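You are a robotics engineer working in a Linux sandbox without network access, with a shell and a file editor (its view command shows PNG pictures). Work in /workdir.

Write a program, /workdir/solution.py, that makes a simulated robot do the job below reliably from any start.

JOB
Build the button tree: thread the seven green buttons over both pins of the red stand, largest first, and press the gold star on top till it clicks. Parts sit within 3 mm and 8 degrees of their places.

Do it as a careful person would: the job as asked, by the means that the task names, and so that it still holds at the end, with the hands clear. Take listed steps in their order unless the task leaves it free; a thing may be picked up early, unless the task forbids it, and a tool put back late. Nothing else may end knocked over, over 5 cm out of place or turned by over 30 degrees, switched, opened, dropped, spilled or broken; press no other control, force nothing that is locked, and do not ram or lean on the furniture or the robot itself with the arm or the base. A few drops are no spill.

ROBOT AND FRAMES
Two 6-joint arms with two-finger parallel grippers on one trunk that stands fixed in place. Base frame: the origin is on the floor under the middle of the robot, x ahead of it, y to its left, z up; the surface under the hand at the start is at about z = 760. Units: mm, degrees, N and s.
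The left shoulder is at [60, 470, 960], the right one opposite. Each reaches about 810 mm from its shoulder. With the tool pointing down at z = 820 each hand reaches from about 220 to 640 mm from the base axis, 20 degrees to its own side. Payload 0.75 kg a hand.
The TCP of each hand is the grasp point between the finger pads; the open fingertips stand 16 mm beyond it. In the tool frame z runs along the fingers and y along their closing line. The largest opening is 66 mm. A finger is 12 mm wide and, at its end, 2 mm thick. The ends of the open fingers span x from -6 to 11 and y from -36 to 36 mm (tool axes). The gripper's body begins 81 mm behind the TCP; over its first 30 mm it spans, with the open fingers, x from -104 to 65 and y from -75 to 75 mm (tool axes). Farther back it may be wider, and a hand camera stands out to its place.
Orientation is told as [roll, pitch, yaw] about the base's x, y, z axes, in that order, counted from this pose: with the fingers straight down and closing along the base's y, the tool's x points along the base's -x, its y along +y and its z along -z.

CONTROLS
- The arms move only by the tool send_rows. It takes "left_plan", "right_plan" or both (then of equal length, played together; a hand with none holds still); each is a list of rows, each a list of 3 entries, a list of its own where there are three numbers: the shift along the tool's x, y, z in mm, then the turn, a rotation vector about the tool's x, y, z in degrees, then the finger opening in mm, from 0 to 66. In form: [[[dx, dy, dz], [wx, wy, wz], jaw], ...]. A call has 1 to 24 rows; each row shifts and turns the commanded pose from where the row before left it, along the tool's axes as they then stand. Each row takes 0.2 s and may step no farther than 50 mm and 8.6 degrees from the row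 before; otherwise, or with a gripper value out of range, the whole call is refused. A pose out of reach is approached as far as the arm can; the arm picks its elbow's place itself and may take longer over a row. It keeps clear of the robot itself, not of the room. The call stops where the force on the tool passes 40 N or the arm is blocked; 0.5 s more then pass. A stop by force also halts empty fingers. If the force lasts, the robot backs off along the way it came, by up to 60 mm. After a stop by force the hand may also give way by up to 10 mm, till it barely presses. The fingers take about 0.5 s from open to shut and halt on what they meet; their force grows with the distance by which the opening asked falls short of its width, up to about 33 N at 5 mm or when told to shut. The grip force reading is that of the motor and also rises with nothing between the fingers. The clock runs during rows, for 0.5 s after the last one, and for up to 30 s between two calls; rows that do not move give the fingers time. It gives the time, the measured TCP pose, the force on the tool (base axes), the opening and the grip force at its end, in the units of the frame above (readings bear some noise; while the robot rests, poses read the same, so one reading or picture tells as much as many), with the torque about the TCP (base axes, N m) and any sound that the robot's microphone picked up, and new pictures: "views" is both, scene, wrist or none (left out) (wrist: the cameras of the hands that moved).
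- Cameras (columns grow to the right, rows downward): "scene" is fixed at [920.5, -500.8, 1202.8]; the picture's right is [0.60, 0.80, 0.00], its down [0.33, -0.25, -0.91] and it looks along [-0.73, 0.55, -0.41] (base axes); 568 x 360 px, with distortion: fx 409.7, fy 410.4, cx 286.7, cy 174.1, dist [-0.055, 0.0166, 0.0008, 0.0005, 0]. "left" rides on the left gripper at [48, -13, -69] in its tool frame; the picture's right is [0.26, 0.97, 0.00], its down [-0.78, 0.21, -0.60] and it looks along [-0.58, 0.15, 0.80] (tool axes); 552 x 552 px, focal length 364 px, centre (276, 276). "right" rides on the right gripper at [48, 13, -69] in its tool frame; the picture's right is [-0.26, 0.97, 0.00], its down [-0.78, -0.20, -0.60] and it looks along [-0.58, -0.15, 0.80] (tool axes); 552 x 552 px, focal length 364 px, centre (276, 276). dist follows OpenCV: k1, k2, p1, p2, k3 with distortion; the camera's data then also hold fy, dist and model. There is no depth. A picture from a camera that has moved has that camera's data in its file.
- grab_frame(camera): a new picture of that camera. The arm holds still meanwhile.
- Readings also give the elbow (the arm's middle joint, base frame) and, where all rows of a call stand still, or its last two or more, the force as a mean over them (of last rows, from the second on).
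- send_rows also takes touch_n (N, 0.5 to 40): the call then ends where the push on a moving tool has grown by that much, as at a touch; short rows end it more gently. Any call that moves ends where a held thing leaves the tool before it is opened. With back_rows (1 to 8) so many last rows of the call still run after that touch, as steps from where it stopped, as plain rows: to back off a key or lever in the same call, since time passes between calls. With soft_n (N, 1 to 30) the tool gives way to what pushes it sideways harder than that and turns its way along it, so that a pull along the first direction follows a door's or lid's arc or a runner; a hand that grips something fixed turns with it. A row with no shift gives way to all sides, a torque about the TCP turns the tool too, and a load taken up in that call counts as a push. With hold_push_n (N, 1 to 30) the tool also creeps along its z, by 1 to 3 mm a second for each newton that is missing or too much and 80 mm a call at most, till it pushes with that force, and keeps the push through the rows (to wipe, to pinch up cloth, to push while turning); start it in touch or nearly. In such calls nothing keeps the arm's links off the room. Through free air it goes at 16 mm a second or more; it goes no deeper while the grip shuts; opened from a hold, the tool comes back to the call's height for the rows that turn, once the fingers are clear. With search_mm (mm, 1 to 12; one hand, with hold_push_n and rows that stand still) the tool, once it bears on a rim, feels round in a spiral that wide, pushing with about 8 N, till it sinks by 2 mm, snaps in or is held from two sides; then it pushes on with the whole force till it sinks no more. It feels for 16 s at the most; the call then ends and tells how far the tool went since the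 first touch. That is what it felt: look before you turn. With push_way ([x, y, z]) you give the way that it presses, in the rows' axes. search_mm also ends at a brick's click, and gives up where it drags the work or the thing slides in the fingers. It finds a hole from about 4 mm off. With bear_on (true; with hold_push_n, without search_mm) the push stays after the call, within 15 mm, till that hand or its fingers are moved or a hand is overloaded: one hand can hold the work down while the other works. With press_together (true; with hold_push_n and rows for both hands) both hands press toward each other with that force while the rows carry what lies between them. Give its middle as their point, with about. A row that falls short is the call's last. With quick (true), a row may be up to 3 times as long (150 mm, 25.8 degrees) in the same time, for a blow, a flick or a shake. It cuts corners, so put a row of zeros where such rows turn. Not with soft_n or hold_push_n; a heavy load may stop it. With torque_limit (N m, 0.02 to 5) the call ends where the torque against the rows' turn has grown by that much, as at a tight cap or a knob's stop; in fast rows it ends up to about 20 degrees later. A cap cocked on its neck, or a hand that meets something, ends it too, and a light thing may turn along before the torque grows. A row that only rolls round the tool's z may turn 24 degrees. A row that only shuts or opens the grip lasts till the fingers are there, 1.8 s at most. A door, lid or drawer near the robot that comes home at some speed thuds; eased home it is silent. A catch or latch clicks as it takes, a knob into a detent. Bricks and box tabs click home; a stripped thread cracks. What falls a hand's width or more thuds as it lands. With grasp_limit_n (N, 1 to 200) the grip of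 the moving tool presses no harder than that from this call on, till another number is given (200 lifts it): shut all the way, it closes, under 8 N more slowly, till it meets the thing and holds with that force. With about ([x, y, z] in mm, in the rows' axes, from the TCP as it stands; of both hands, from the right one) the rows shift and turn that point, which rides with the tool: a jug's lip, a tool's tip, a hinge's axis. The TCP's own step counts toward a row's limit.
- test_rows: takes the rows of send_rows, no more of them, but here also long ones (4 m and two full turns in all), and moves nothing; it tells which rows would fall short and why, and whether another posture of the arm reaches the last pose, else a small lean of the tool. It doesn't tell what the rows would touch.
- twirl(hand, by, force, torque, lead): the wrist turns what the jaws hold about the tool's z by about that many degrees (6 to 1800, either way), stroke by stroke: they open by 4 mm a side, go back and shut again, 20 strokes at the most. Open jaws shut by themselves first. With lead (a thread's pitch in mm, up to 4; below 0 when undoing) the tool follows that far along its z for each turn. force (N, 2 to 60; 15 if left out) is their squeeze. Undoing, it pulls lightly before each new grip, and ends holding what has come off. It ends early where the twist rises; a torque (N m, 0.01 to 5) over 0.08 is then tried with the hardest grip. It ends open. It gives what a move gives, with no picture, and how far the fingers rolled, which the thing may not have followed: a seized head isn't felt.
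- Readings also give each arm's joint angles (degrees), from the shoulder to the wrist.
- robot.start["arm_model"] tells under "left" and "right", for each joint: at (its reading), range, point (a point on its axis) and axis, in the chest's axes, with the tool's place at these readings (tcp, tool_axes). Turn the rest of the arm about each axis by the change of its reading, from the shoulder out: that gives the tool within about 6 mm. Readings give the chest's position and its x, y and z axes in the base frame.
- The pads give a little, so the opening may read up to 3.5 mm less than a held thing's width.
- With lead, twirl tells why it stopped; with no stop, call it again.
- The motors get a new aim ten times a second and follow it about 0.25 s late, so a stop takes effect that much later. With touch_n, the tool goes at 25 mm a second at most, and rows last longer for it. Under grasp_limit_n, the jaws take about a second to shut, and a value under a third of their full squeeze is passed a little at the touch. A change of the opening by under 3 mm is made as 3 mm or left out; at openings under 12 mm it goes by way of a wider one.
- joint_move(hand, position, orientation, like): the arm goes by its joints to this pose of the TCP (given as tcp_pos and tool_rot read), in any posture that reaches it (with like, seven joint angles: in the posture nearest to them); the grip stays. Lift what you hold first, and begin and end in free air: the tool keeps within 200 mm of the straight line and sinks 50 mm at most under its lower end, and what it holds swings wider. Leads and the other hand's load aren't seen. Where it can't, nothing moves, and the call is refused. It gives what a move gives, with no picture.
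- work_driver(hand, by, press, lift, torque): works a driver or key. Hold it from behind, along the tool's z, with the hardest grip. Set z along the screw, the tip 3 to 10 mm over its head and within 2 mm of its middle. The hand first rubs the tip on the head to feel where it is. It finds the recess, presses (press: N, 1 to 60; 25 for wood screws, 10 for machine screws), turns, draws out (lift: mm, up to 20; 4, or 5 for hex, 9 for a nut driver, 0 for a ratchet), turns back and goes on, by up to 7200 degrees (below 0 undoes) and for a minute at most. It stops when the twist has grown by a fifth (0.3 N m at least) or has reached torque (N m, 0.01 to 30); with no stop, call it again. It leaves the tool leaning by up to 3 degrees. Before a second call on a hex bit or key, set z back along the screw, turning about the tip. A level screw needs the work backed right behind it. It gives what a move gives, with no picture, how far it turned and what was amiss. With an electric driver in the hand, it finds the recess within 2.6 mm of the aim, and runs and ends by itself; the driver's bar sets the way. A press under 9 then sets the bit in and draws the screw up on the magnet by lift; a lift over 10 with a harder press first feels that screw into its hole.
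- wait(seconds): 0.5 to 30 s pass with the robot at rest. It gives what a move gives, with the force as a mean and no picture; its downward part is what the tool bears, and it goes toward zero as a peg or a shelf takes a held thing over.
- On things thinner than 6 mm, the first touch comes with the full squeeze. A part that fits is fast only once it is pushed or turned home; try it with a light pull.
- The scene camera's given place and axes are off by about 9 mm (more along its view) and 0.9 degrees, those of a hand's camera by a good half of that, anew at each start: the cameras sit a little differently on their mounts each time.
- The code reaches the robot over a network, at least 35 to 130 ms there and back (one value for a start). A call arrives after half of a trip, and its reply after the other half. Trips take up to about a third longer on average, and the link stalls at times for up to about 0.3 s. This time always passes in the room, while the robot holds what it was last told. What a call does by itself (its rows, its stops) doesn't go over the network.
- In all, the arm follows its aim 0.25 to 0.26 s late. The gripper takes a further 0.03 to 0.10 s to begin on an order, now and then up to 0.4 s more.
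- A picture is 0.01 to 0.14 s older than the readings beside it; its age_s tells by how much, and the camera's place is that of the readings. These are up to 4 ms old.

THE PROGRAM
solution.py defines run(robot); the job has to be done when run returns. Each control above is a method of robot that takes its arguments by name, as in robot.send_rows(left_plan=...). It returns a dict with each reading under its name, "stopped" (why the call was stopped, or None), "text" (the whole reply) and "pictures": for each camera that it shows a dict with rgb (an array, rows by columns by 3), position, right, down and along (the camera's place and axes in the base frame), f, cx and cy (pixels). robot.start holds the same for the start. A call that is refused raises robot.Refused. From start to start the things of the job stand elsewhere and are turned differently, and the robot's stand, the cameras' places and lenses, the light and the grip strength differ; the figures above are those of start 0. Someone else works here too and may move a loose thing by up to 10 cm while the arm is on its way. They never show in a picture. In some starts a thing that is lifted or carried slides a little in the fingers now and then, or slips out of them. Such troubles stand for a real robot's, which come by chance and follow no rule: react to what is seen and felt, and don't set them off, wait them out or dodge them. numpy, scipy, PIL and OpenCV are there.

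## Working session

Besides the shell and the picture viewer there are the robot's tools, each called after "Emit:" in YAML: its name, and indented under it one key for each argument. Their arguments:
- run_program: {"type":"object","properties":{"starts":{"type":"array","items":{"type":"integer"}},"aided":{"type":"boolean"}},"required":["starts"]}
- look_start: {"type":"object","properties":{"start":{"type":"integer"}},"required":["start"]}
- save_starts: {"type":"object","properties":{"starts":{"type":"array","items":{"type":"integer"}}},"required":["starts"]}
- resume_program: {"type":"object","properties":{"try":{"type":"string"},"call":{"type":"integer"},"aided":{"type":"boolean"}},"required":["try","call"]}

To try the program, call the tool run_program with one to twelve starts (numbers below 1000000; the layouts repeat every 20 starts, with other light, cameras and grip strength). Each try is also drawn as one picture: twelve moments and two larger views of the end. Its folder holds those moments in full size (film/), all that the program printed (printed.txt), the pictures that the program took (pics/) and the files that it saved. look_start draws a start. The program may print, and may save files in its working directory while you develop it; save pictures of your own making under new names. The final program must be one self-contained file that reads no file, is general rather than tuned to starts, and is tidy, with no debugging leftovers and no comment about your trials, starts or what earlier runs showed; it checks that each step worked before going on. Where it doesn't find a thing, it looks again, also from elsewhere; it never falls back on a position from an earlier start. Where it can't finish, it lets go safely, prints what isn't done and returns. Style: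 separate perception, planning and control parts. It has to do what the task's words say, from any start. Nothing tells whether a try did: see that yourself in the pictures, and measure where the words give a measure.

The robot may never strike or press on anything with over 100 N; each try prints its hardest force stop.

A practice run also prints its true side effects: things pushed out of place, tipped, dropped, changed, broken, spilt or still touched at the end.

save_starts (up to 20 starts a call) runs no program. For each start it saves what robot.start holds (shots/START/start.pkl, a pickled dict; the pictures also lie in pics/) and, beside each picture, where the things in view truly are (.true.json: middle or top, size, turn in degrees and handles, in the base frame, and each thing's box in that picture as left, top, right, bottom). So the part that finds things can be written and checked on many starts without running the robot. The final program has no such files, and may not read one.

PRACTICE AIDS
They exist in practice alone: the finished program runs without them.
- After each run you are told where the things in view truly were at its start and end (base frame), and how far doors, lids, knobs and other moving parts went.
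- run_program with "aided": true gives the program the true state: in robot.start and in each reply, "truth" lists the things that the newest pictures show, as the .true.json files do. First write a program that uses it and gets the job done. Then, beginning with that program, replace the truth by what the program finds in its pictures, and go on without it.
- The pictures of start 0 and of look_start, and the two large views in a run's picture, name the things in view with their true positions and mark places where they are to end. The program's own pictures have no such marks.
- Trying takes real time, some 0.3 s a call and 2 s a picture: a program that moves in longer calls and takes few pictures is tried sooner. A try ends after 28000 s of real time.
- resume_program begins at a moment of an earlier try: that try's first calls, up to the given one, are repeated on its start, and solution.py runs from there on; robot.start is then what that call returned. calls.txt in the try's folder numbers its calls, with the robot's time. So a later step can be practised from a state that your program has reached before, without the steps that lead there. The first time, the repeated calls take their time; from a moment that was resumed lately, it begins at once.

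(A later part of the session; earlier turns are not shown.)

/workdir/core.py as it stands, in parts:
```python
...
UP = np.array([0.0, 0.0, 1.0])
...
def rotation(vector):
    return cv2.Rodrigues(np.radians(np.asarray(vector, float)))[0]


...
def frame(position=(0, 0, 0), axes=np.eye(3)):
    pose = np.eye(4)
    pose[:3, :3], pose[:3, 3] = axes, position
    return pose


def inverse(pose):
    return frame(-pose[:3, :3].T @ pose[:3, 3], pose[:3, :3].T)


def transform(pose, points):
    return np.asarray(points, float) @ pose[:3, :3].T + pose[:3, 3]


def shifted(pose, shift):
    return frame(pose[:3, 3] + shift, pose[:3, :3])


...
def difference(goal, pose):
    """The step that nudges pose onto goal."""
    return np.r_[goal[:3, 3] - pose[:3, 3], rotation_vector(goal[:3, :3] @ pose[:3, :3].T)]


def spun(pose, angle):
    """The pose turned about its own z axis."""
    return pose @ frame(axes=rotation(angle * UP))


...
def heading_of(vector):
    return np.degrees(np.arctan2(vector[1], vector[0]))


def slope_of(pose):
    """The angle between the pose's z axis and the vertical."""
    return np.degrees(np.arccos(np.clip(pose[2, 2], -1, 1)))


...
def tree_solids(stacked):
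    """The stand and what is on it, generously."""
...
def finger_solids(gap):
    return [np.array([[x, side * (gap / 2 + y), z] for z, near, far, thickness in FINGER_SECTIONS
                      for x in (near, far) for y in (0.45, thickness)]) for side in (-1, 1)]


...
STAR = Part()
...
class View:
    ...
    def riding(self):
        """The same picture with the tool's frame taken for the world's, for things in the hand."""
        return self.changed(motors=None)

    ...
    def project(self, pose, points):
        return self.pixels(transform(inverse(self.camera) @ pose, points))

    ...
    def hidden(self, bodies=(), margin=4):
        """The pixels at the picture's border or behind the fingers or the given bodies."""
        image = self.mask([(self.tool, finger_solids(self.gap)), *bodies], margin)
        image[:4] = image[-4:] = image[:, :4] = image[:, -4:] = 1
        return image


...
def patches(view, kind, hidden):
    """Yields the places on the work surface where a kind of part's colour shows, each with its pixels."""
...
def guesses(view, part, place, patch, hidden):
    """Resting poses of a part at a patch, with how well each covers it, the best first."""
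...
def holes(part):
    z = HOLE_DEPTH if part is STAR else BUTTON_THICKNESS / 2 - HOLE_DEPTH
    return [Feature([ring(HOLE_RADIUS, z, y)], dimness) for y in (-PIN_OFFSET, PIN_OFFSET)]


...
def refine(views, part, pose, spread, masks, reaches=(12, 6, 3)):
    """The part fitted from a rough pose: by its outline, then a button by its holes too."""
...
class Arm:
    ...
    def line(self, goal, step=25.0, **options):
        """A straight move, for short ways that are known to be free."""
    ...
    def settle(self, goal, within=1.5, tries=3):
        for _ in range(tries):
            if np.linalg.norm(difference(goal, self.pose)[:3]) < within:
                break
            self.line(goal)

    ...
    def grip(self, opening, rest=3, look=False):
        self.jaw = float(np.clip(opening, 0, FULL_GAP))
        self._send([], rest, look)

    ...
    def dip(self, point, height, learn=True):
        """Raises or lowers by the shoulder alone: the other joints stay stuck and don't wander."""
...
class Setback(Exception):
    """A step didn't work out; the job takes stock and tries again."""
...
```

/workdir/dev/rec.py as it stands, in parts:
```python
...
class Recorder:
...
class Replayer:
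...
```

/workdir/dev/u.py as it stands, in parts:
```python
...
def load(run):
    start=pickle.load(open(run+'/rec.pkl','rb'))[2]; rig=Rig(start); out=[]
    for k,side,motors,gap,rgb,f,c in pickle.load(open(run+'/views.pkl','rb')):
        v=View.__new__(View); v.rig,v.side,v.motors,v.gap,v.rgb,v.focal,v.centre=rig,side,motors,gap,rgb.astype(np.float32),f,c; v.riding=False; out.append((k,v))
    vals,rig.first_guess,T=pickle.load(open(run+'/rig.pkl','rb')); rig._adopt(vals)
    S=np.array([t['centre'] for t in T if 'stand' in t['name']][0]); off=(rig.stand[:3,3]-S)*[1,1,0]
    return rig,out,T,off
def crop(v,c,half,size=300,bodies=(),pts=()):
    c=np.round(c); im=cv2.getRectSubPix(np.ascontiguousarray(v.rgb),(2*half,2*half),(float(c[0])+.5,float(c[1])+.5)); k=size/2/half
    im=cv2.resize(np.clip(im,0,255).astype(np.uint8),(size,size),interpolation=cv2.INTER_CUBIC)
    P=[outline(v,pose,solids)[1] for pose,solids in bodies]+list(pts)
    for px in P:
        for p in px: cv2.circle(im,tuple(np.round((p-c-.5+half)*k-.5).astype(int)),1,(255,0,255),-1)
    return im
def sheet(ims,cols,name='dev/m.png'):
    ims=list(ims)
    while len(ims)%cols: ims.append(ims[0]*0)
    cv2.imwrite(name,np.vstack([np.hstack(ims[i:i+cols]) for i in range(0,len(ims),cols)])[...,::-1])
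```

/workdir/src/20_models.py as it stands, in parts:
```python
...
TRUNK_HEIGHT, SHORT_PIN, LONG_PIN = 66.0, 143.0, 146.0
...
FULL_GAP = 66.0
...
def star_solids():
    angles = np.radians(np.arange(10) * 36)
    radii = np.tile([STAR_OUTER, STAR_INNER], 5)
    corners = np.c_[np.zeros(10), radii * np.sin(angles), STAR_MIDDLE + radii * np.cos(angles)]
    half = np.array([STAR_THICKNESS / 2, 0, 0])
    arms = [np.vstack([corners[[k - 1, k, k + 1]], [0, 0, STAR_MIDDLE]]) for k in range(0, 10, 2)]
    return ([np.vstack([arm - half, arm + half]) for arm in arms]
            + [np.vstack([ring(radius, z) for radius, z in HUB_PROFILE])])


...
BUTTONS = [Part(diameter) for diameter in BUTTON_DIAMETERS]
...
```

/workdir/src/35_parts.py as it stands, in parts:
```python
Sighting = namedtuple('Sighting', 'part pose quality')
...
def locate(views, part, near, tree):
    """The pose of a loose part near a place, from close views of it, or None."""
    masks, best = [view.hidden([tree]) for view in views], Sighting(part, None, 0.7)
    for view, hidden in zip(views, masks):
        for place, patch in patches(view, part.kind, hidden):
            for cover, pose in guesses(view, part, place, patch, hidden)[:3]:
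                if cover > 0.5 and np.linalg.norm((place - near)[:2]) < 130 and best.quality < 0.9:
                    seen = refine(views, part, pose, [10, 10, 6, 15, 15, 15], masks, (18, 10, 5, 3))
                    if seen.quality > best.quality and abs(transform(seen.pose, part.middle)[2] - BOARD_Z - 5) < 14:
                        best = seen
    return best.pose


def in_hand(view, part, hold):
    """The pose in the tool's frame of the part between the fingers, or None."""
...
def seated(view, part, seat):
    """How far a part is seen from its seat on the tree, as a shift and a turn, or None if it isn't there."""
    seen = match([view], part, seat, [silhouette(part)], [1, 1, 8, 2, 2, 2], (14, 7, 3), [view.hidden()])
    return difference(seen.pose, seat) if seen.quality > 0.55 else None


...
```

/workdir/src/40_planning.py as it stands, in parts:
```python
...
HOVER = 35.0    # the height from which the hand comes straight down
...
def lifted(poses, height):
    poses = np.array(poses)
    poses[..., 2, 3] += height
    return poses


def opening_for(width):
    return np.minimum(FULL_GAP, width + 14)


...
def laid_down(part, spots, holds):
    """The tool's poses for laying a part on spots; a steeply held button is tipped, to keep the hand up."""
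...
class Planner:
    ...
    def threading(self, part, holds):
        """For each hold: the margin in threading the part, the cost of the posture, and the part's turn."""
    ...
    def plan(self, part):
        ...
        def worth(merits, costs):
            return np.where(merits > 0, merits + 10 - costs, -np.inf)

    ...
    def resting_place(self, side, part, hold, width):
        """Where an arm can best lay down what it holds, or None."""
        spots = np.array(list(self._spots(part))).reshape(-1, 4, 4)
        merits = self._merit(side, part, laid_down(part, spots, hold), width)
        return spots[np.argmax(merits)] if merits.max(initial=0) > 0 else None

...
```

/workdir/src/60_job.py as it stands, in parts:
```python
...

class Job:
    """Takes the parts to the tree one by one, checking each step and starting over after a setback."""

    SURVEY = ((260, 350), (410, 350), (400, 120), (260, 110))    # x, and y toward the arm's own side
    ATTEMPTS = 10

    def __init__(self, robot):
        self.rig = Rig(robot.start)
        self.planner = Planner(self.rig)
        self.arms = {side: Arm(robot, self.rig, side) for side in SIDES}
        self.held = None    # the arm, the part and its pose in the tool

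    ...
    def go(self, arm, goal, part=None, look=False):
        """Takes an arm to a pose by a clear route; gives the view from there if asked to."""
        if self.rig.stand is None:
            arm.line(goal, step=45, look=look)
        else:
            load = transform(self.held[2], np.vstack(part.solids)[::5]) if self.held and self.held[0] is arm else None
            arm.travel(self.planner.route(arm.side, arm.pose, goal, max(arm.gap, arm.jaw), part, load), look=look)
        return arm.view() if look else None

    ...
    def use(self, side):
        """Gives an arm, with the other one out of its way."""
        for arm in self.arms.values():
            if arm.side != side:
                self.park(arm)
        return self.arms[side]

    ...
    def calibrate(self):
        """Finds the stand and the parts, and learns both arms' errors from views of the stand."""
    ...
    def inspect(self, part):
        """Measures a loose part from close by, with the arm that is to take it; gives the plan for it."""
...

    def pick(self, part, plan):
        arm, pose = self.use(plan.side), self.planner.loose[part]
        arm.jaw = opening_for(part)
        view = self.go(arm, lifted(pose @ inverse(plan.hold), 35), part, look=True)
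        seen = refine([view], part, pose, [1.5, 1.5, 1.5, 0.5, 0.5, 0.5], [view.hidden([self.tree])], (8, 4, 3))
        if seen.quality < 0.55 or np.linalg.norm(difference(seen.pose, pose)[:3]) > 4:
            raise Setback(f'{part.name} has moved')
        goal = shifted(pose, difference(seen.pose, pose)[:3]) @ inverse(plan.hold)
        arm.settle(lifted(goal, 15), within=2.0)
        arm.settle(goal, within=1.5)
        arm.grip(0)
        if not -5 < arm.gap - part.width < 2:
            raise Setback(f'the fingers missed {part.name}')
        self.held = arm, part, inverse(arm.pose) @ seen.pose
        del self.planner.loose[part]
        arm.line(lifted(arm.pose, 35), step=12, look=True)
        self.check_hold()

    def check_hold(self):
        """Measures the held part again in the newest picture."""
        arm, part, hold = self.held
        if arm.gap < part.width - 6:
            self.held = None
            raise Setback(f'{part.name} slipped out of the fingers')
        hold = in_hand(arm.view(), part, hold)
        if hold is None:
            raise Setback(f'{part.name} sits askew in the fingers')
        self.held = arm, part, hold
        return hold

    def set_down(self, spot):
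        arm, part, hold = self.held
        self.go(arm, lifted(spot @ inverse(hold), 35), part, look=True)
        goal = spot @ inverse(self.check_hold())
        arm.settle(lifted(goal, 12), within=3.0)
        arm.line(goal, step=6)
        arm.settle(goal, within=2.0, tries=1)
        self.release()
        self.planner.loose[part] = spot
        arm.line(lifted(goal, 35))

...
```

```bash
cd /workdir && cat > dev/t11.py <<'E'
from u import *
ims=[]
for run in ['runs/008_start2','runs/008_start9','runs/008_start0']:
    rig,V,T,off=load(run); tree=(rig.stand,tree_solids(0))
    t=[t for t in T if t['name']=='star topper'][0]; c=np.array(t['centre'])+off
    R=rotation((t['yaw']-90)*UP)@rotation([0,-t['tilt'],0]); pose=frame(c-R@[0,0,25],R)
    vs=[v for k,v in V if k=='star40']
    s=refine(vs,STAR,pose,[10,10,6,15,15,15],[v.hidden([tree]) for v in vs],(18,10,5,3)); print(run,len(vs),s.quality,difference(s.pose,pose))
    for v in (vs*2)[:4]: ims.append(crop(v,v.project(s.pose,[[0,0,22]])[0],100,300,[(s.pose,STAR.solids)]))
sheet(ims,4)
E
python3 dev/t11.py
```

```text
runs/008_start2 3 0.04785894206549118 [  5.52   3.62  -2.54 -22.77   1.25   4.24]
runs/008_start9 1 0.17045454545454544 [ -8.65  -7.02   0.01   4.14   5.88 -16.14]
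runs/008_start0 3 0.11401425178147269 [ 6.53 -1.54  2.26 -3.34 28.45 -1.62]
```

View /workdir/dev/m.png

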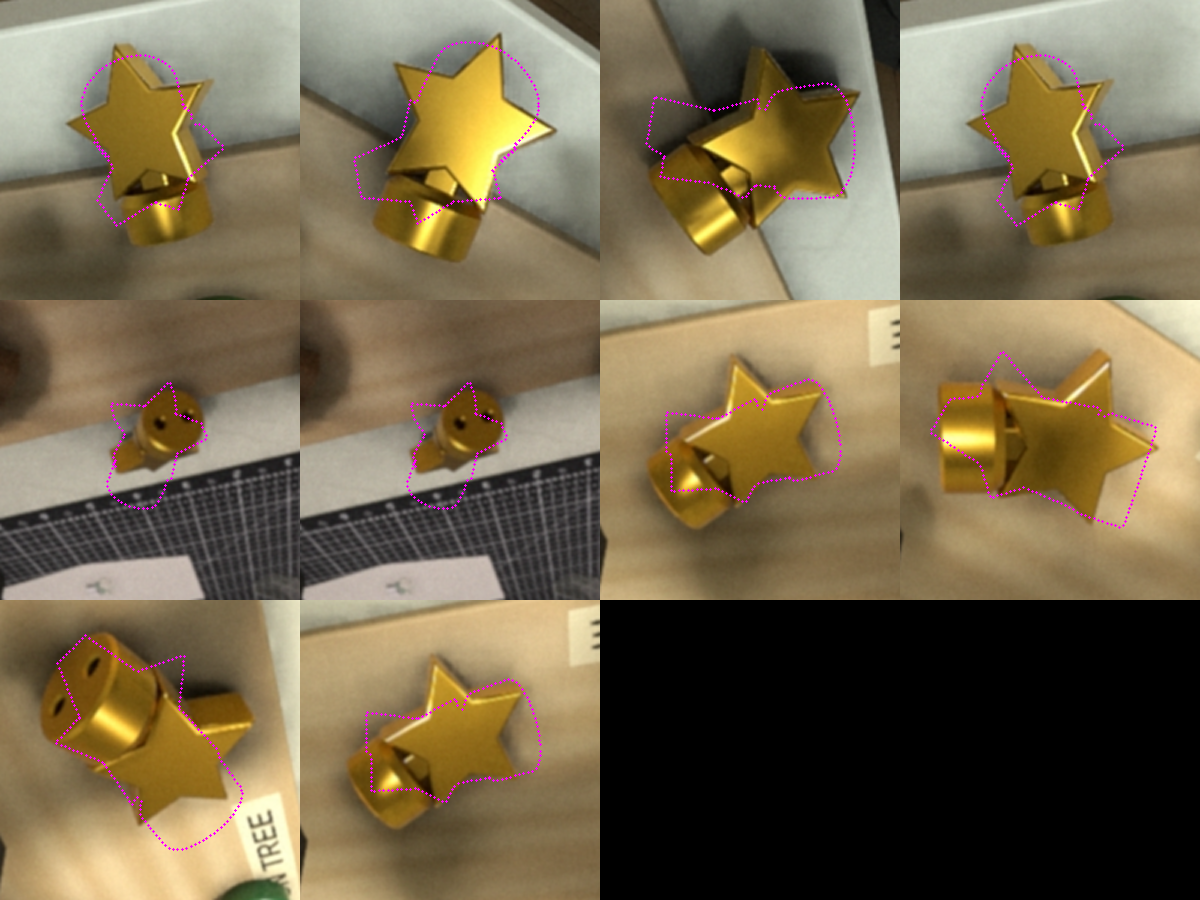

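```bash
cd /workdir && sed -i "s/t\['yaw'\]-90)\*UP)@rotation(\[0,-t/t['yaw']+90)*UP)@rotation([0,-t/" dev/t11.py && sed -i 's/^YAW=-90/YAW=90/' dev/t10.py && python3 dev/t11.py && cat > dev/t12.py <<'E'
from u import *
rig,V,T,off=load('runs/008_start2'); tree=(rig.stand,tree_solids(0))
vs=[v for k,v in V if k=='star40']; masks=[v.hidden([tree]) for v in vs]
for v,h in zip(vs,masks):
    for place,patch in patches(v,'star',h):
        print(place,patch.sum())
        for cover,pose in guesses(v,STAR,place,patch,h)[:4]:
            s=refine(vs,STAR,pose,[10,10,6,15,15,15],masks,(18,10,5,3)); print('  ',round(cover,2),heading_of(pose[:3,2]).round(),slope_of(pose).round(),round(s.quality,2),transform(s.pose,STAR.middle))
E
python3 dev/t12.py
```

```text
runs/008_start2 3 0.6507633587786259 [-0.75 -1.55 -0.28 12.9   2.15 -0.94]
runs/008_start9 1 0.7534246575342466 [  0.5    4.38  -2.08 -16.     5.67   1.65]
runs/008_start0 3 0.8145833333333333 [-0.56 -0.3  -0.33  2.7  -5.73 -0.03]
[ 268.21 -259.52  774.  ] 6386
   0.85 -168.0 106.0 0.65 [ 267.38 -258.71  776.2 ]
   0.8 180.0 106.0 0.65 [ 267.37 -258.71  776.18]
   0.8 -168.0 87.0 0.67 [ 267.36 -258.71  776.22]
   0.77 180.0 87.0 0.65 [ 267.36 -258.71  776.17]
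[ 267.7  -259.02  774.  ] 8437
   0.88 -168.0 106.0 0.66 [ 267.37 -258.7   776.23]
   0.82 -168.0 87.0 0.68 [ 267.36 -258.71  776.21]
   0.75 180.0 106.0 0.67 [ 267.36 -258.7   776.23]
   0.72 180.0 87.0 0.65 [ 267.35 -258.71  776.21]
[ 266.94 -257.34  774.  ] 8541
   0.85 -168.0 106.0 0.66 [ 267.37 -258.71  776.23]
   0.81 -168.0 87.0 0.67 [ 267.36 -258.7   776.22]
   0.8 -156.0 87.0 0.68 [ 267.36 -258.71  776.22]
   0.79 180.0 106.0 0.66 [ 267.37 -258.7   776.23]
```

View /workdir/dev/m.png

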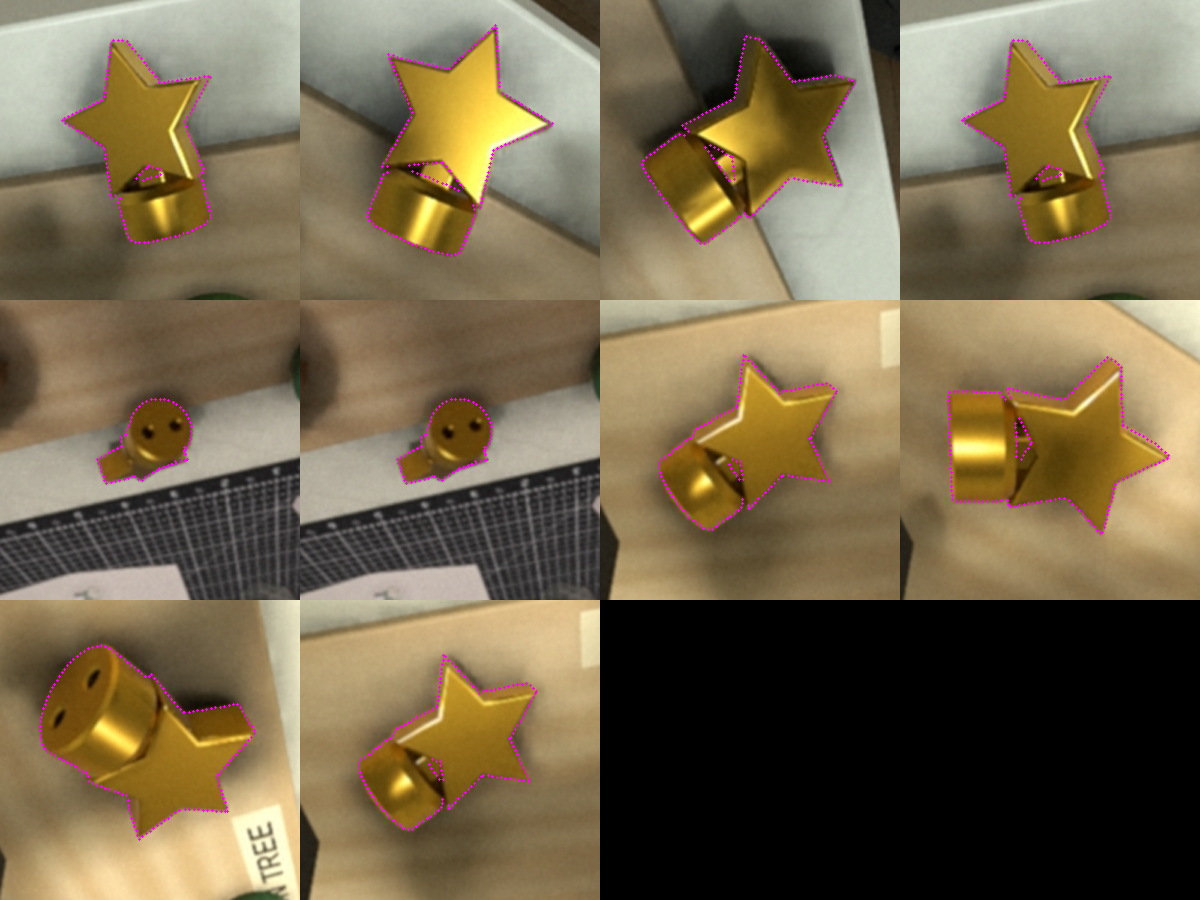

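```bash
cd /workdir && python3 - <<'E'
import re
def sub(f,a,b,n=1):
    s=open(f).read(); assert s.count(a)>=1,(f,a); open(f,'w').write(s.replace(a,b))
sub('src/20_models.py',"""    return ([np.vstack([arm - half, arm + half]) for arm in arms]
""","""    return ([np.vstack([piece - half, piece + half]) for piece in (*arms, corners[4:7])]
""")
sub('src/35_parts.py',"Sighting(part, None, 0.7)","Sighting(part, None, 0.55 if part is STAR else 0.7)")
sub('src/40_planning.py',"return np.where(merits > 0, merits + 10 - costs, -np.inf)","return np.where(merits > 0, merits + 10 - costs - 2 * np.maximum(0, 7 - merits), -np.inf)")
f='src/60_job.py'
sub(f,"self.held = None    # the arm, the part and its pose in the tool","self.held = None")
sub(f,"class Job:",'''Held = namedtuple('Held', 'arm part hold width')


class Job:''')
sub(f,"load = transform(self.held[2], np.vstack(part.solids)[::5]) if self.held and self.held[0] is arm else None",
 "load = transform(self.held.hold, np.vstack(part.solids)[::5]) if self.held and self.held.arm is arm else None")
s=open(f).read()
i=s.index("    def pick(self"); 
s=s[:i]+'''    def pick(self, part, plan):
        arm, pose = self.use(plan.side), self.planner.loose[part]
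        arm.jaw = float(opening_for(plan.width))
        view = self.go(arm, lifted(pose @ inverse(plan.hold), HOVER), part, look=True)
        seen = refine([view], part, pose, [1.5, 1.5, 1.5, 0.5, 0.5, 0.5], [view.hidden([self.tree])], (8, 4, 3))
        trace('pick', part.width, plan.side, 'relay' if plan.spot is not None else 'direct', seen.quality, difference(seen.pose, pose))
        if seen.quality < 0.45 or np.linalg.norm(difference(seen.pose, pose)[:3]) > 4:
            raise Setback(f'{part.name} has moved')
        goal = shifted(pose, difference(seen.pose, pose)[:3]) @ inverse(plan.hold)
        arm.settle(lifted(goal, 15), within=2.0)
        arm.settle(goal, within=1.5)
        miss = difference(arm.pose, goal)
        arm.grip(0)
        trace('  grip', miss, arm.gap)
        if not -5 < arm.gap - plan.width < 2:
            raise Setback(f'the fingers missed {part.name}')
        self.held = Held(arm, part, inverse(arm.pose) @ seen.pose, plan.width)
        del self.planner.loose[part]
        arm.line(lifted(arm.pose, HOVER), step=12, look=True)
        self.check_hold()

    def check_hold(self):
        """Measures the held part again in the newest picture."""
        arm, part, hold, width = self.held
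        if arm.gap < width - 6:
            self.held = None
            raise Setback(f'{part.name} slipped out of the fingers')
        hold = in_hand(arm.view(), part, hold)
        if hold is None:
            raise Setback(f'{part.name} sits askew in the fingers')
        trace('  hold', difference(hold, self.held.hold))
        self.held = self.held._replace(hold=hold)
        return hold

    def set_down(self, spot):
        arm, part, hold, _ = self.held
        self.go(arm, lifted(laid_down(part, spot, hold), HOVER), part, look=True)
        goal = laid_down(part, spot, self.check_hold())
        arm.settle(lifted(goal, 12), within=3.0)
        arm.line(goal, step=6)
        arm.settle(goal, within=2.0, tries=1)
        self.release()
        self.planner.loose[part] = spot
        arm.line(lifted(goal, HOVER))

    def release(self):
        self.held.arm.grip(opening_for(self.held.width))
        self.held = None

    def thread(self):
        """Brings the held part over the pins, feels it onto them, and lowers it to its seat."""
        arm, part, hold, _ = self.held
        seat = self.planner.seat(part)
        tips = self.rig.stand[2, 3] + LONG_PIN

        def over(height, hold):
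            _, _, turn = self.planner.threading(part, hold[None])
            return lifted(spun(seat, turn[0]), tips + height - seat[2, 3] - part.underside) @ inverse(hold)

        self.go(arm, over(25, hold), part, look=True)
        for attempt in range(14):
            hold = self.check_hold()
            offset = 0.45 * np.sqrt(attempt) * rotation(137.5 * attempt * UP)[:, 0]
            underside = transform(hold, part.underside * UP)
            goal = shifted(over(6, hold), offset)
            arm.line(lifted(goal, 7))
            arm.settle(goal, within=1.0, tries=4)
            before = difference(arm.pose @ hold, goal @ hold)
            arm.dip(underside, tips - 12, learn=False)
            trace('  dip', attempt, before, difference(arm.pose @ hold, over(0, hold) @ hold), arm.force)
            if transform(arm.pose, underside)[2] < tips - 6:
                break
            arm.line(lifted(goal, 14), look=True)
        else:
            raise Setback(f'{part.name} did not go onto the pins')
        goal = over(seat[2, 3] + part.underside - tips, hold)
        arm.line(lifted(goal, 1), step=8, look=True)
        trace('  down', difference(arm.pose @ hold, goal @ hold), arm.force)
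        self.release()
        self.planner.stacked.append(part)
        arm.line(arm.pose @ frame(-60 * UP), look=True)
        trace('  seated', seated(arm.view(), part, seat))

    def place(self, part):
        for _ in range(self.ATTEMPTS):
            try:
                plan = self.inspect(part)
                self.pick(part, plan)
                if plan.spot is None:
                    return self.thread()
                self.set_down(plan.spot)
            except Setback as setback:
                print(setback)
                self.recover()
        raise Setback(f'{part.name} could not be threaded')

    def recover(self):
        if self.held:
            arm, part, hold, width = self.held
            spot = self.planner.resting_place(arm.side, part, hold, width)
            self.go(arm, lifted(laid_down(part, spot, hold), HOVER), part)
            arm.line(lifted(laid_down(part, spot, hold), 3), step=8)
            self.release()
            self.planner.loose[part] = spot
        for arm in self.arms.values():
            if arm.jaw == 0:
                arm.grip(FULL_GAP)


def run(robot):
    job = Job(robot)
    job.calibrate()
    for part in BUTTONS:
        job.place(part)
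'''
open(f,'w').write(s)
E
cat > dev/x3.py <<'E'


import sys; sys.path.insert(0,'/workdir/dev'); import rec as _rec
np.set_printoptions(precision=1,suppress=True,linewidth=200)
_R=[None]
def trace(*a):
    with open('trace.txt','a') as f: print(_R[0].n if _R[0] else '',*[round(x,2) if isinstance(x,float) else x for x in a],file=f)
_run=run
def run(robot):
    _R[0]=_rec.Recorder(robot); _run(_R[0])
E
dev/build.sh dev/x3.py; python3 dev/t8.py 0 7 2>&1 | grep -E "^24|MISS|NOT"; python3 dev/t10.py 0 20
```

```text
24 [ 2. -2. -6.] | [-0.2 -0.1 -0.3] tilt 99.1/99 yaw -0.0 q 0.88 0.5s
24 [-7.  3.  3.] | [-4.2 -2.2 -1.5] tilt 98.0/99 yaw -0.1 q 0.82 0.6s
24 [-2.  1.  3.] | [-0.8  1.1  0.8] tilt 98.7/99 yaw 0.1 q 0.86 0.5s
24 [-2.  1. -2.] | [-1.2  1.  -0.3] tilt 112.1/112 yaw -0.6 q 0.74 0.5s
24 [ 1. -1. -1.] | [ 0.4 -1.4 -0. ] tilt 90.3/90 yaw -0.1 q 0.90 0.3s
58 [ 2. -0.  0.] NOT LOCATED
24 [0. 1. 1.] | [0.1 0.3 1.4] tilt 86.1/85 yaw 1.1 q 0.83 0.9s
24 MISSING | [-0.4  2.4 -2. ] tilt 112.2/112 yaw 1.8 q 0.74 0.1s
 0 r | 58: r20(20)(20)| 52: r20(20)(20)| 46: r15(20)(20)| 40: r20(20)(20)| 35: l20(20) r20(20)(20)| 30: l65(10) r20(20)(20)| 25: r20(20)(20)| 24: r80(20)(20) 29s
 1 r | 58: r20(20)(20)| 52: r20(20)(20)| 46: r25(20)(20)| 40: r20(20)(20)| 35: l20(20) r20(20)(20)| 30: l30(19) r15(20)(20)| 25: l35(14) r20(20)(20)| 24: r80(20)(20) 2s
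 2 r | 58: r25(12)(19)| 52: l20(20) r20(20)(20)| 46: r20(20)(20)| 40: r20(19)(20)| 35: r20(19)(20)| 30: r25(20)(20)| 25: l20(20) r20(20)(20)| 24: r120(20) r90(20)(20) 3s
 3 l | 58: l25(20)(20)| 52: l20(20)(20)| 46: l20(20)(20)| 40: l30(19)(20)| 35: l20(20)(20)| 30: r50(20) l20(19)(20)| 25: l20(20)(20)| 24: r70(20) l90(20)(18) 3s
 4 r | 58: r20(20)(20)| 52: l45(18) r20(20)(20)| 46: l20(20) r20(20)(20)| 40: r20(20)(20)| 35: r20(20)(20)| 30: r40(13)(19)| 25: r35(9)(9)| 24: r80(20)(20) 3s
 5 l | 58: r20(20) l20(20)(20)| 52: l20(20)(20)| 46: l20(20)(20)| 40: l35(5)(5)| 35: l25(20)(20)| 30: l25(20)(19)| 25: l25(20)(20)| 24: r110(20) l90(17)(20) 3s
 6 l | 58: r20(20) l20(20)(20)| 52: l20(20)(20)| 46: l10(20)(20)| 40: l40(14)(19)| 35: l25(20)(20)| 30: l20(20)(20)| 25: l35(20)(20)| 24: l80(20)(20) 2s
 7 r | 58: r25(20)(20)| 52: r35(13)(19)| 46: l20(20) r20(20)(20)| 40: r20(20)(20)| 35: r25(19)(20)| 30: r25(20)(20)| 25: l20(20) r20(20)(20)| 24: r90(20)(20) 3s
 8 r | 58: l15(20) r15(17)(20)| 52: r20(19)(20)| 46: r20(20)(20)| 40: r20(20)(20)| 35: l20(20) r20(20)(20)| 30: r30(19)(20)| 25: r30(17)(17)| 24: r80(20)(20) 9s
 9 r | 58: r25(20)(20)| 52: r25(20)(20)| 46: r20(20)(19)| 40: r20(20)(20)| 35: r25(17)(20)| 30: r20(20)(20)| 25: r40(12)(10)| 24: r120(6) r80(20)(20) 8s
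10 l | 58: r25(20) l20(20)(20)| 52: l20(20)(20)| 46: l20(19)(20)| 40: r20(20) l20(20)(20)| 35: l25(20)(20)| 30: r20(20) l20(20)(20)| 25: l30(18)(17)| 24: r70(20) l90(20)(20) 4s
11 r | 58: r25(20)(20)| 52: r30(10)(13)| 46: r20(20)(20)| 40: r20(20)(20)| 35: r25(19)(20)| 30: r20(20)(20)| 25: r35(18)(20)| 24: r80(20)(20) 1s
12 l | 58: r35(20) l20(17)(17)| 52: l25(20)(20)| 46: l25(19)(20)| 40: l40(18)(20)| 35: l35(16)(20)| 30: l40(8)(17)| 25: l25(19)(20)| 24: r80(20) l80(20)(20) 2s
13 r | 58: r20(20)(20)| 52: l20(20) r20(20)(20)| 46: r25(17)(17)| 40: r20(20)(20)| 35: l20(20) r20(20)(20)| 30: r10(20)(20)| 25: l20(20) r20(20)(20)| 24: r80(20)(20) 5s
14 l | 58: r20(20) l20(19)(20)| 52: l25(20)(20)| 46: l20(20)(20)| 40: l25(20)(20)| 35: l25(20)(20)| 30: l25(20)(20)| 25: l35(19)(20)| 24: r90(18) l80(20)(20) 3s
15 r | 58: r25(20)(20)| 52: r25(20)(20)| 46: r25(20)(20)| 40: l30(17) r25(20)(20)| 35: l25(20) r25(20)(20)| 30: r25(20)(20)| 25: l20(20) r25(20)(20)| 24: r80(20)(20) 3s
16 r | 58: r25(20)(20)| 52: l20(20) r20(20)(20)| 46: l20(20) r20(20)(20)| 40: r20(20)(20)| 35: r25(20)(20)| 30: r20(20)(20)| 25: r25(20)(20)| 24: r90(19)(20) 3s
17 r | 58: r20(20)(20)| 52: l20(20) r35(16)(19)| 46: r25(20)(19)| 40: r20(20)(19)| 35: l35(19) r20(20)(20)| 30: r20(20)(20)| 25: r35(18)(19)| 24: r100(20)(20) 8s
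18 r | 58: r20(20)(20)| 52: l20(20) r20(20)(20)| 46: r20(20)(20)| 40: r20(20)(20)| 35: l35(4) r20(20)(20)| 30: l25(20) r20(20)(20)| 25: r20(20)(20)| 24: r90(20)(20) 16s
19 r | 58: r15(20)(20)| 52: l25(20) r15(20)(20)| 46: r40(5)(12)| 40: r20(20)(20)| 35: r20(20)(20)| 30: r20(20)(20)| 25: r20(20)(20)| 24: r70(7)(20) 2s
```

Emit:
run_program:
  starts: [1]
  aided: true

```text
start 1: the program ran to its end; ended at 458 s after 208 calls; force stops 0; side effects: none; picture: runs/009_start1/film.png
truly, at the start (base frame, mm): jumbo button middle [356.0, -65.0, 774.0], turned 35.0 degrees; jumbo button middle [504.0, -145.0, 774.0], turned -1.0 degrees; jumbo button middle [316.0, 85.0, 773.0], turned 40.0 degrees; jumbo button middle [521.0, -316.0, 774.0], turned -70.0 degrees; jumbo button middle [523.0, 228.0, 774.0], turned -86.0 degrees; jumbo button middle [536.0, 129.0, 771.0], turned -34.0 degrees; jumbo button middle [473.0, 16.0, 774.0], turned -144.0 degrees; star topper middle [458.0, -342.0, 779.0], turned 48.0 degrees; tree stand middle [465.0, -50.0, 842.0], turned -90.0 degrees; button tree board middle [425.0, -50.0, 769.0], turned -90.0 degrees; foam square sheet middle [639.0, 130.0, 763.0], turned -73.0 degrees; paper top hat middle [681.0, -48.0, 764.0], turned -3.0 degrees
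truly, at the end (base frame, mm): jumbo button middle [464.0, -50.0, 840.0], turned 90.0 degrees; jumbo button middle [464.0, -50.0, 850.0], turned -90.0 degrees; jumbo button middle [464.0, -50.0, 860.0], turned -90.0 degrees; jumbo button middle [464.0, -50.0, 870.0], turned 90.0 degrees; jumbo button middle [464.0, -50.0, 880.0], turned -90.0 degrees; jumbo button middle [464.0, -50.0, 890.0], turned -90.0 degrees; jumbo button middle [465.0, -50.0, 900.0], turned -90.0 degrees; star topper middle [457.0, -343.0, 779.0], turned 48.0 degrees; tree stand middle [464.0, -50.0, 842.0], turned -90.0 degrees; button tree board middle [425.0, -50.0, 769.0], turned -90.0 degrees; paper top hat middle [681.0, -48.0, 764.0], turned -3.0 degrees; white card scrap middle [695.0, -49.0, 762.0], its own corners [[665.0, 15.0, 762.0], [660.0, -113.0, 762.0], [733.0, -112.0, 762.0], [731.0, 15.0, 762.0]], 100% lying open; foam square sheet middle [639.0, 130.0, 763.0], turned -73.0 degrees; peeled backing paper middle [728.0, -137.0, 762.0], turned -128.0 degrees; grid mat middle [752.0, -50.0, 761.0], turned -90.0 degrees; clear tape runner cap middle [728.0, 69.0, 768.0], turned 46.0 degrees
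the 25 mm button sits askew in the fingers
```

```bash
cd /workdir && cat runs/009_start1/trace.txt
```

```text
28 pick 58 right direct 1.0 [-0.2  0.2  0.1 -0.4  0.2  0.1]
33   grip [-1.1  0.6 -0.3  0.2  0.2 -0.3] 56.4
34   hold [-0.4  0.3 -0.3 -0.3  0.3 -0.4]
35   hold [ 0.1 -0.  -0.  -0.2 -0.1  0.6]
41   dip 0 [ 0.3 -0.4 -0.3 -0.3 -0.  -0.1] [ -0.4  -0.5 -10.9  -1.2   1.   -0.1] [-4.  -5.7  0.5]
42   down [ 0.6  2.1  4.8  0.2 -0.2  0.1] [ 1.  -0.1  3.2]
44   seated [ 0.   1.6  1.1 -0.1 -0.7 -0. ]
47 pick 52 right direct 1.0 [ 1.   0.3  0.1  0.1 -0.1  0.3]
50   grip [0.6 0.1 0.1 0.1 0.2 0.1] 50.3
51   hold [ 0.2 -0.4 -0.2  0.3 -0.4 -0.2]
53   hold [-0.2 -0.1  0.2 -0.1  0.5  0.6]
56   dip 0 [ 0.1  0.1 -0.2 -0.2 -0.1  0.3] [ -0.9  -0.5 -11.7  -1.3   1.    0.4] [-0.1 -1.3  3.4]
57   down [ 0.3  0.3  2.8  0.2 -0.   0. ] [0.2 1.8 3.7]
59   seated [-0.6  0.5  1.7  1.  -0.9  0.4]
62 pick 46 right direct 1.0 [-0.3 -0.4  0.5  0.2 -0.  -0. ]
65   grip [-0.4  0.5  0.6 -0.   0.1 -0.1] 44.9
66   hold [-0.1 -0.3  0.1  1.2  0.   0.8]
68   hold [-0.3 -0.1  0.6 -0.5  0.8 -0.5]
74   dip 0 [-0.4 -0.2  0.4 -0.  -0.1  0. ] [ -1.4  -0.9 -10.   -1.3   0.9   0. ] [-2.1 -3.5  1.4]
75   down [ 0.9  0.4  3.9 -0.   0.1  0.2] [1.2 1.4 3.9]
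77   seated [-0.5  0.3  1.3  0.1 -0.5  0.2]
81 pick 40 right direct 1.0 [ 1.3  0.5  1.   0.1  1.  -0.1]
85   grip [ 1.  -0.3 -0.7  0.1 -0.2  0.1] 38.9
86   hold [-0.9  1.1  0.1  0.6 -0.3  0.1]
88   hold [-0.5 -0.1  0.8 -0.1 -0.3  0.7]
93   dip 0 [-0.2  0.1 -0.2  0.1  0.1 -0.2] [ -1.2  -0.2 -11.2  -1.1   1.3  -0.1] [-6.9 -6.3 -1. ]
94   down [-1.3  0.6  1.7  0.   0.2  0.2] [ 0.  -0.8  2.9]
96   seated [-2.3 -0.8  2.8  1.1 -0.2 -0.2]
101 pick 35 left relay 0.9 [ 0.2  0.2  1.2 -0.2  0.   1.8]
104   grip [-0.6  0.1  0.4 -0.1 -0.2 -0.1] 33.3
105   hold [-1.3 -1.5  0.7  1.1 -0.2  1.9]
106   hold [-0.   0.   0.3 -0.  -0.3  0.1]
115 pick 35 right direct 0.97 [ 0.4 -0.4  0.1  0.2  0.  -1.1]
118   grip [ 0.8  1.2  0.2 -0.   0.1  0. ] 33.7
119   hold [-0.4 -0.8  0.1 -0.3 -0.5 -0.7]
120   hold [-0.4 -0.1  1.  -1.5 -0.2  0. ]
126   dip 0 [ 0.3 -0.5 -1.2 -0.2 -0.2 -0.2] [ -0.2  -1.3 -10.8  -1.2   1.   -0.3] [-9.4 -8.7 -0.2]
127   down [-0.  -0.   2.6 -0.2  0.2 -0.1] [1.3 1.8 3.5]
129   seated [-0.8 -0.7  1.3  0.5 -0.4 -0.3]
133 pick 30 left relay 0.99 [ 0.1  0.1  0.6  0.3 -1.1 -0.3]
137   grip [ 0.6 -0.   0.3 -0.2 -0.3 -0. ] 28.4
138   hold [-1.8  1.   2.5  1.3 -2.7 -0.6]
139   hold [ 0.9  0.1 -1.5 -1.3  0.6  0.5]
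149 pick 30 right direct 0.93 [ 0.1 -0.4  0.3  0.5  0.3 -0.1]
152   grip [ 0.1  0.4  0.2  0.2 -0.1  0.2] 28.7
153   hold [ 0.1 -0.3  0.3  0.  -0.1  0.2]
154   hold [-0.3 -0.1  0.7 -1.1  0.   0.4]
158   dip 0 [-0.3 -0.4 -0.2 -0.1 -0.1 -0. ] [-1.  -0.4 -8.4 -1.2  0.7 -0.1] [ -8.9 -10.2  -1.5]
159   down [ 0.6  0.   3.4 -0.1 -0.3  0.3] [1.7 2.1 3.7]
161   seated [-0.4 -0.8  1.3  0.5 -0.3  0.1]
165 pick 25 left relay 0.97 [ 0.2  0.7  0.5  0.5 -1.1  0.3]
168   grip [0.2 0.3 0.  0.2 0.1 0.2] 24.1
169   hold [-1.3  0.5  1.8 -0.2 -0.8  0.5]
170   hold [ 0.4  0.1 -0.4 -1.1  1.2 -1.2]
179 pick 25 right direct 0.96 [-0.1 -0.2  0.1 -0.2  0.8 -0.2]
182   grip [ 0.2  0.7 -0.2  0.   0.3  0. ] 24.0
190 pick 25 right direct 0.91 [ 0.3  1.4  0.7 -0.1  0.8 -1.7]
196   grip [-0.8  0.4 -1.1 -0.  -0.2 -0.1] 24.0
197   hold [-0.9  0.7  0.5  0.8 -0.4 -1.2]
199   hold [-0.4 -0.1  0.7 -2.5  0.5  0.7]
205   dip 0 [-1.5  1.  -1.3 -0.   0.   0.1] [-1.2  1.5 -7.9 -0.7  0.7  0.1] [-3.3 -4.3  2.5]
206   down [ 0.1  0.5  1.4  0.1 -0.1 -0.2] [11.7 11.6  1.1]
208   seated [-0.9 -0.6  1.4  0.3  0.3 -0.2]
```

View /workdir/runs/009_start1/film.png

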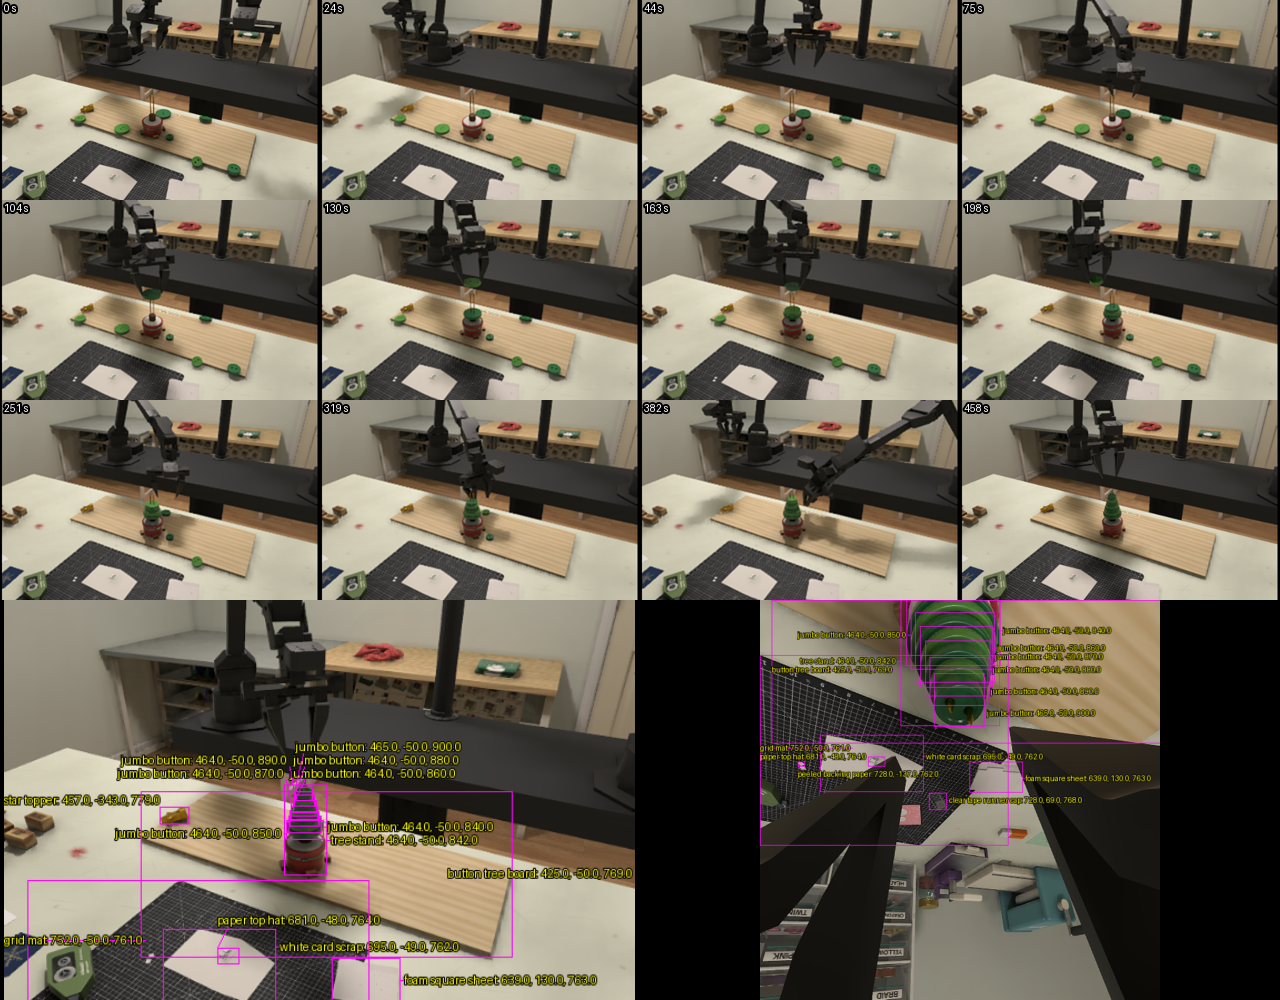

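```bash
cd /workdir && cat > dev/rp.py <<'E'
# replays a run with the current code, with hooks to catch calls of chosen functions
from u import *
import builtins
def replay(run,hooks=(),show=False,upto=None):
    R=rec.Replayer(run); log=[]
    core.trace=(lambda *a: print(R.n,*[round(x,2) if isinstance(x,float) else x for x in a])) if show else (lambda *a:None)
    for name in hooks:
        def wrap(f,name=name):
            def g(*a,**k):
                r=f(*a,**k); log.append((R.n,name,a,r)); return r
            return g
        setattr(core,name,wrap(getattr(core,name)))
    if upto: R.log=R.log[:upto+1]
    J=[]
    init=core.Job.__init__
    def init2(s,robot): init(s,robot); J.append(s)
    core.Job.__init__=init2
    try: core.run(R)
    except rec.End: pass
    core.Job.__init__=init
    return J[0],log
E
cat > dev/t13.py <<'E'
from rp import *
J,log=replay('runs/009_start1',['in_hand'])
pickle.dump((J.rig,log),open('dev/log.pkl','wb'))
ims=[]
for n,name,(v,part,hold),r in log:
    if n in (34,138,169,183,197,199):
        v=v.riding(); P=r if r is not None else hold
        s=refine([v],part,hold,[6,.5,6,4,15,4],[v.hidden()],(20,10,5,3)); print(n,s.quality,difference(s.pose,hold))
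        ims.append(crop(v,v.project(P,[[0,0,0]])[0],110,400,[(P,part.solids)]+[(P,h.solids) for h in holes(part)]+[(np.eye(4),finger_solids(v.gap))]))
sheet(ims,3)
E
time python3 dev/t13.py
```

```text
the 25 mm button sits askew in the fingers
34 0.936 [-0.38  0.28 -0.28 -0.34  0.29 -0.43]
138 0.9193548387096774 [-2.22  1.08  3.24  1.23 -2.98 -1.15]
169 0.7407407407407407 [-1.21  0.44  1.6  -0.21 -0.71  0.42]
183 0.5 [-0.22  1.15 -0.6   3.84  2.21  1.78]
197 0.9076923076923077 [-0.86  0.7   0.49  0.79 -0.34 -1.26]
199 0.71875 [-0.29 -0.06  0.55 -2.2   0.55  1.2 ]
real	0m33.527s
user	0m33.769s
sys	0m0.966s
```

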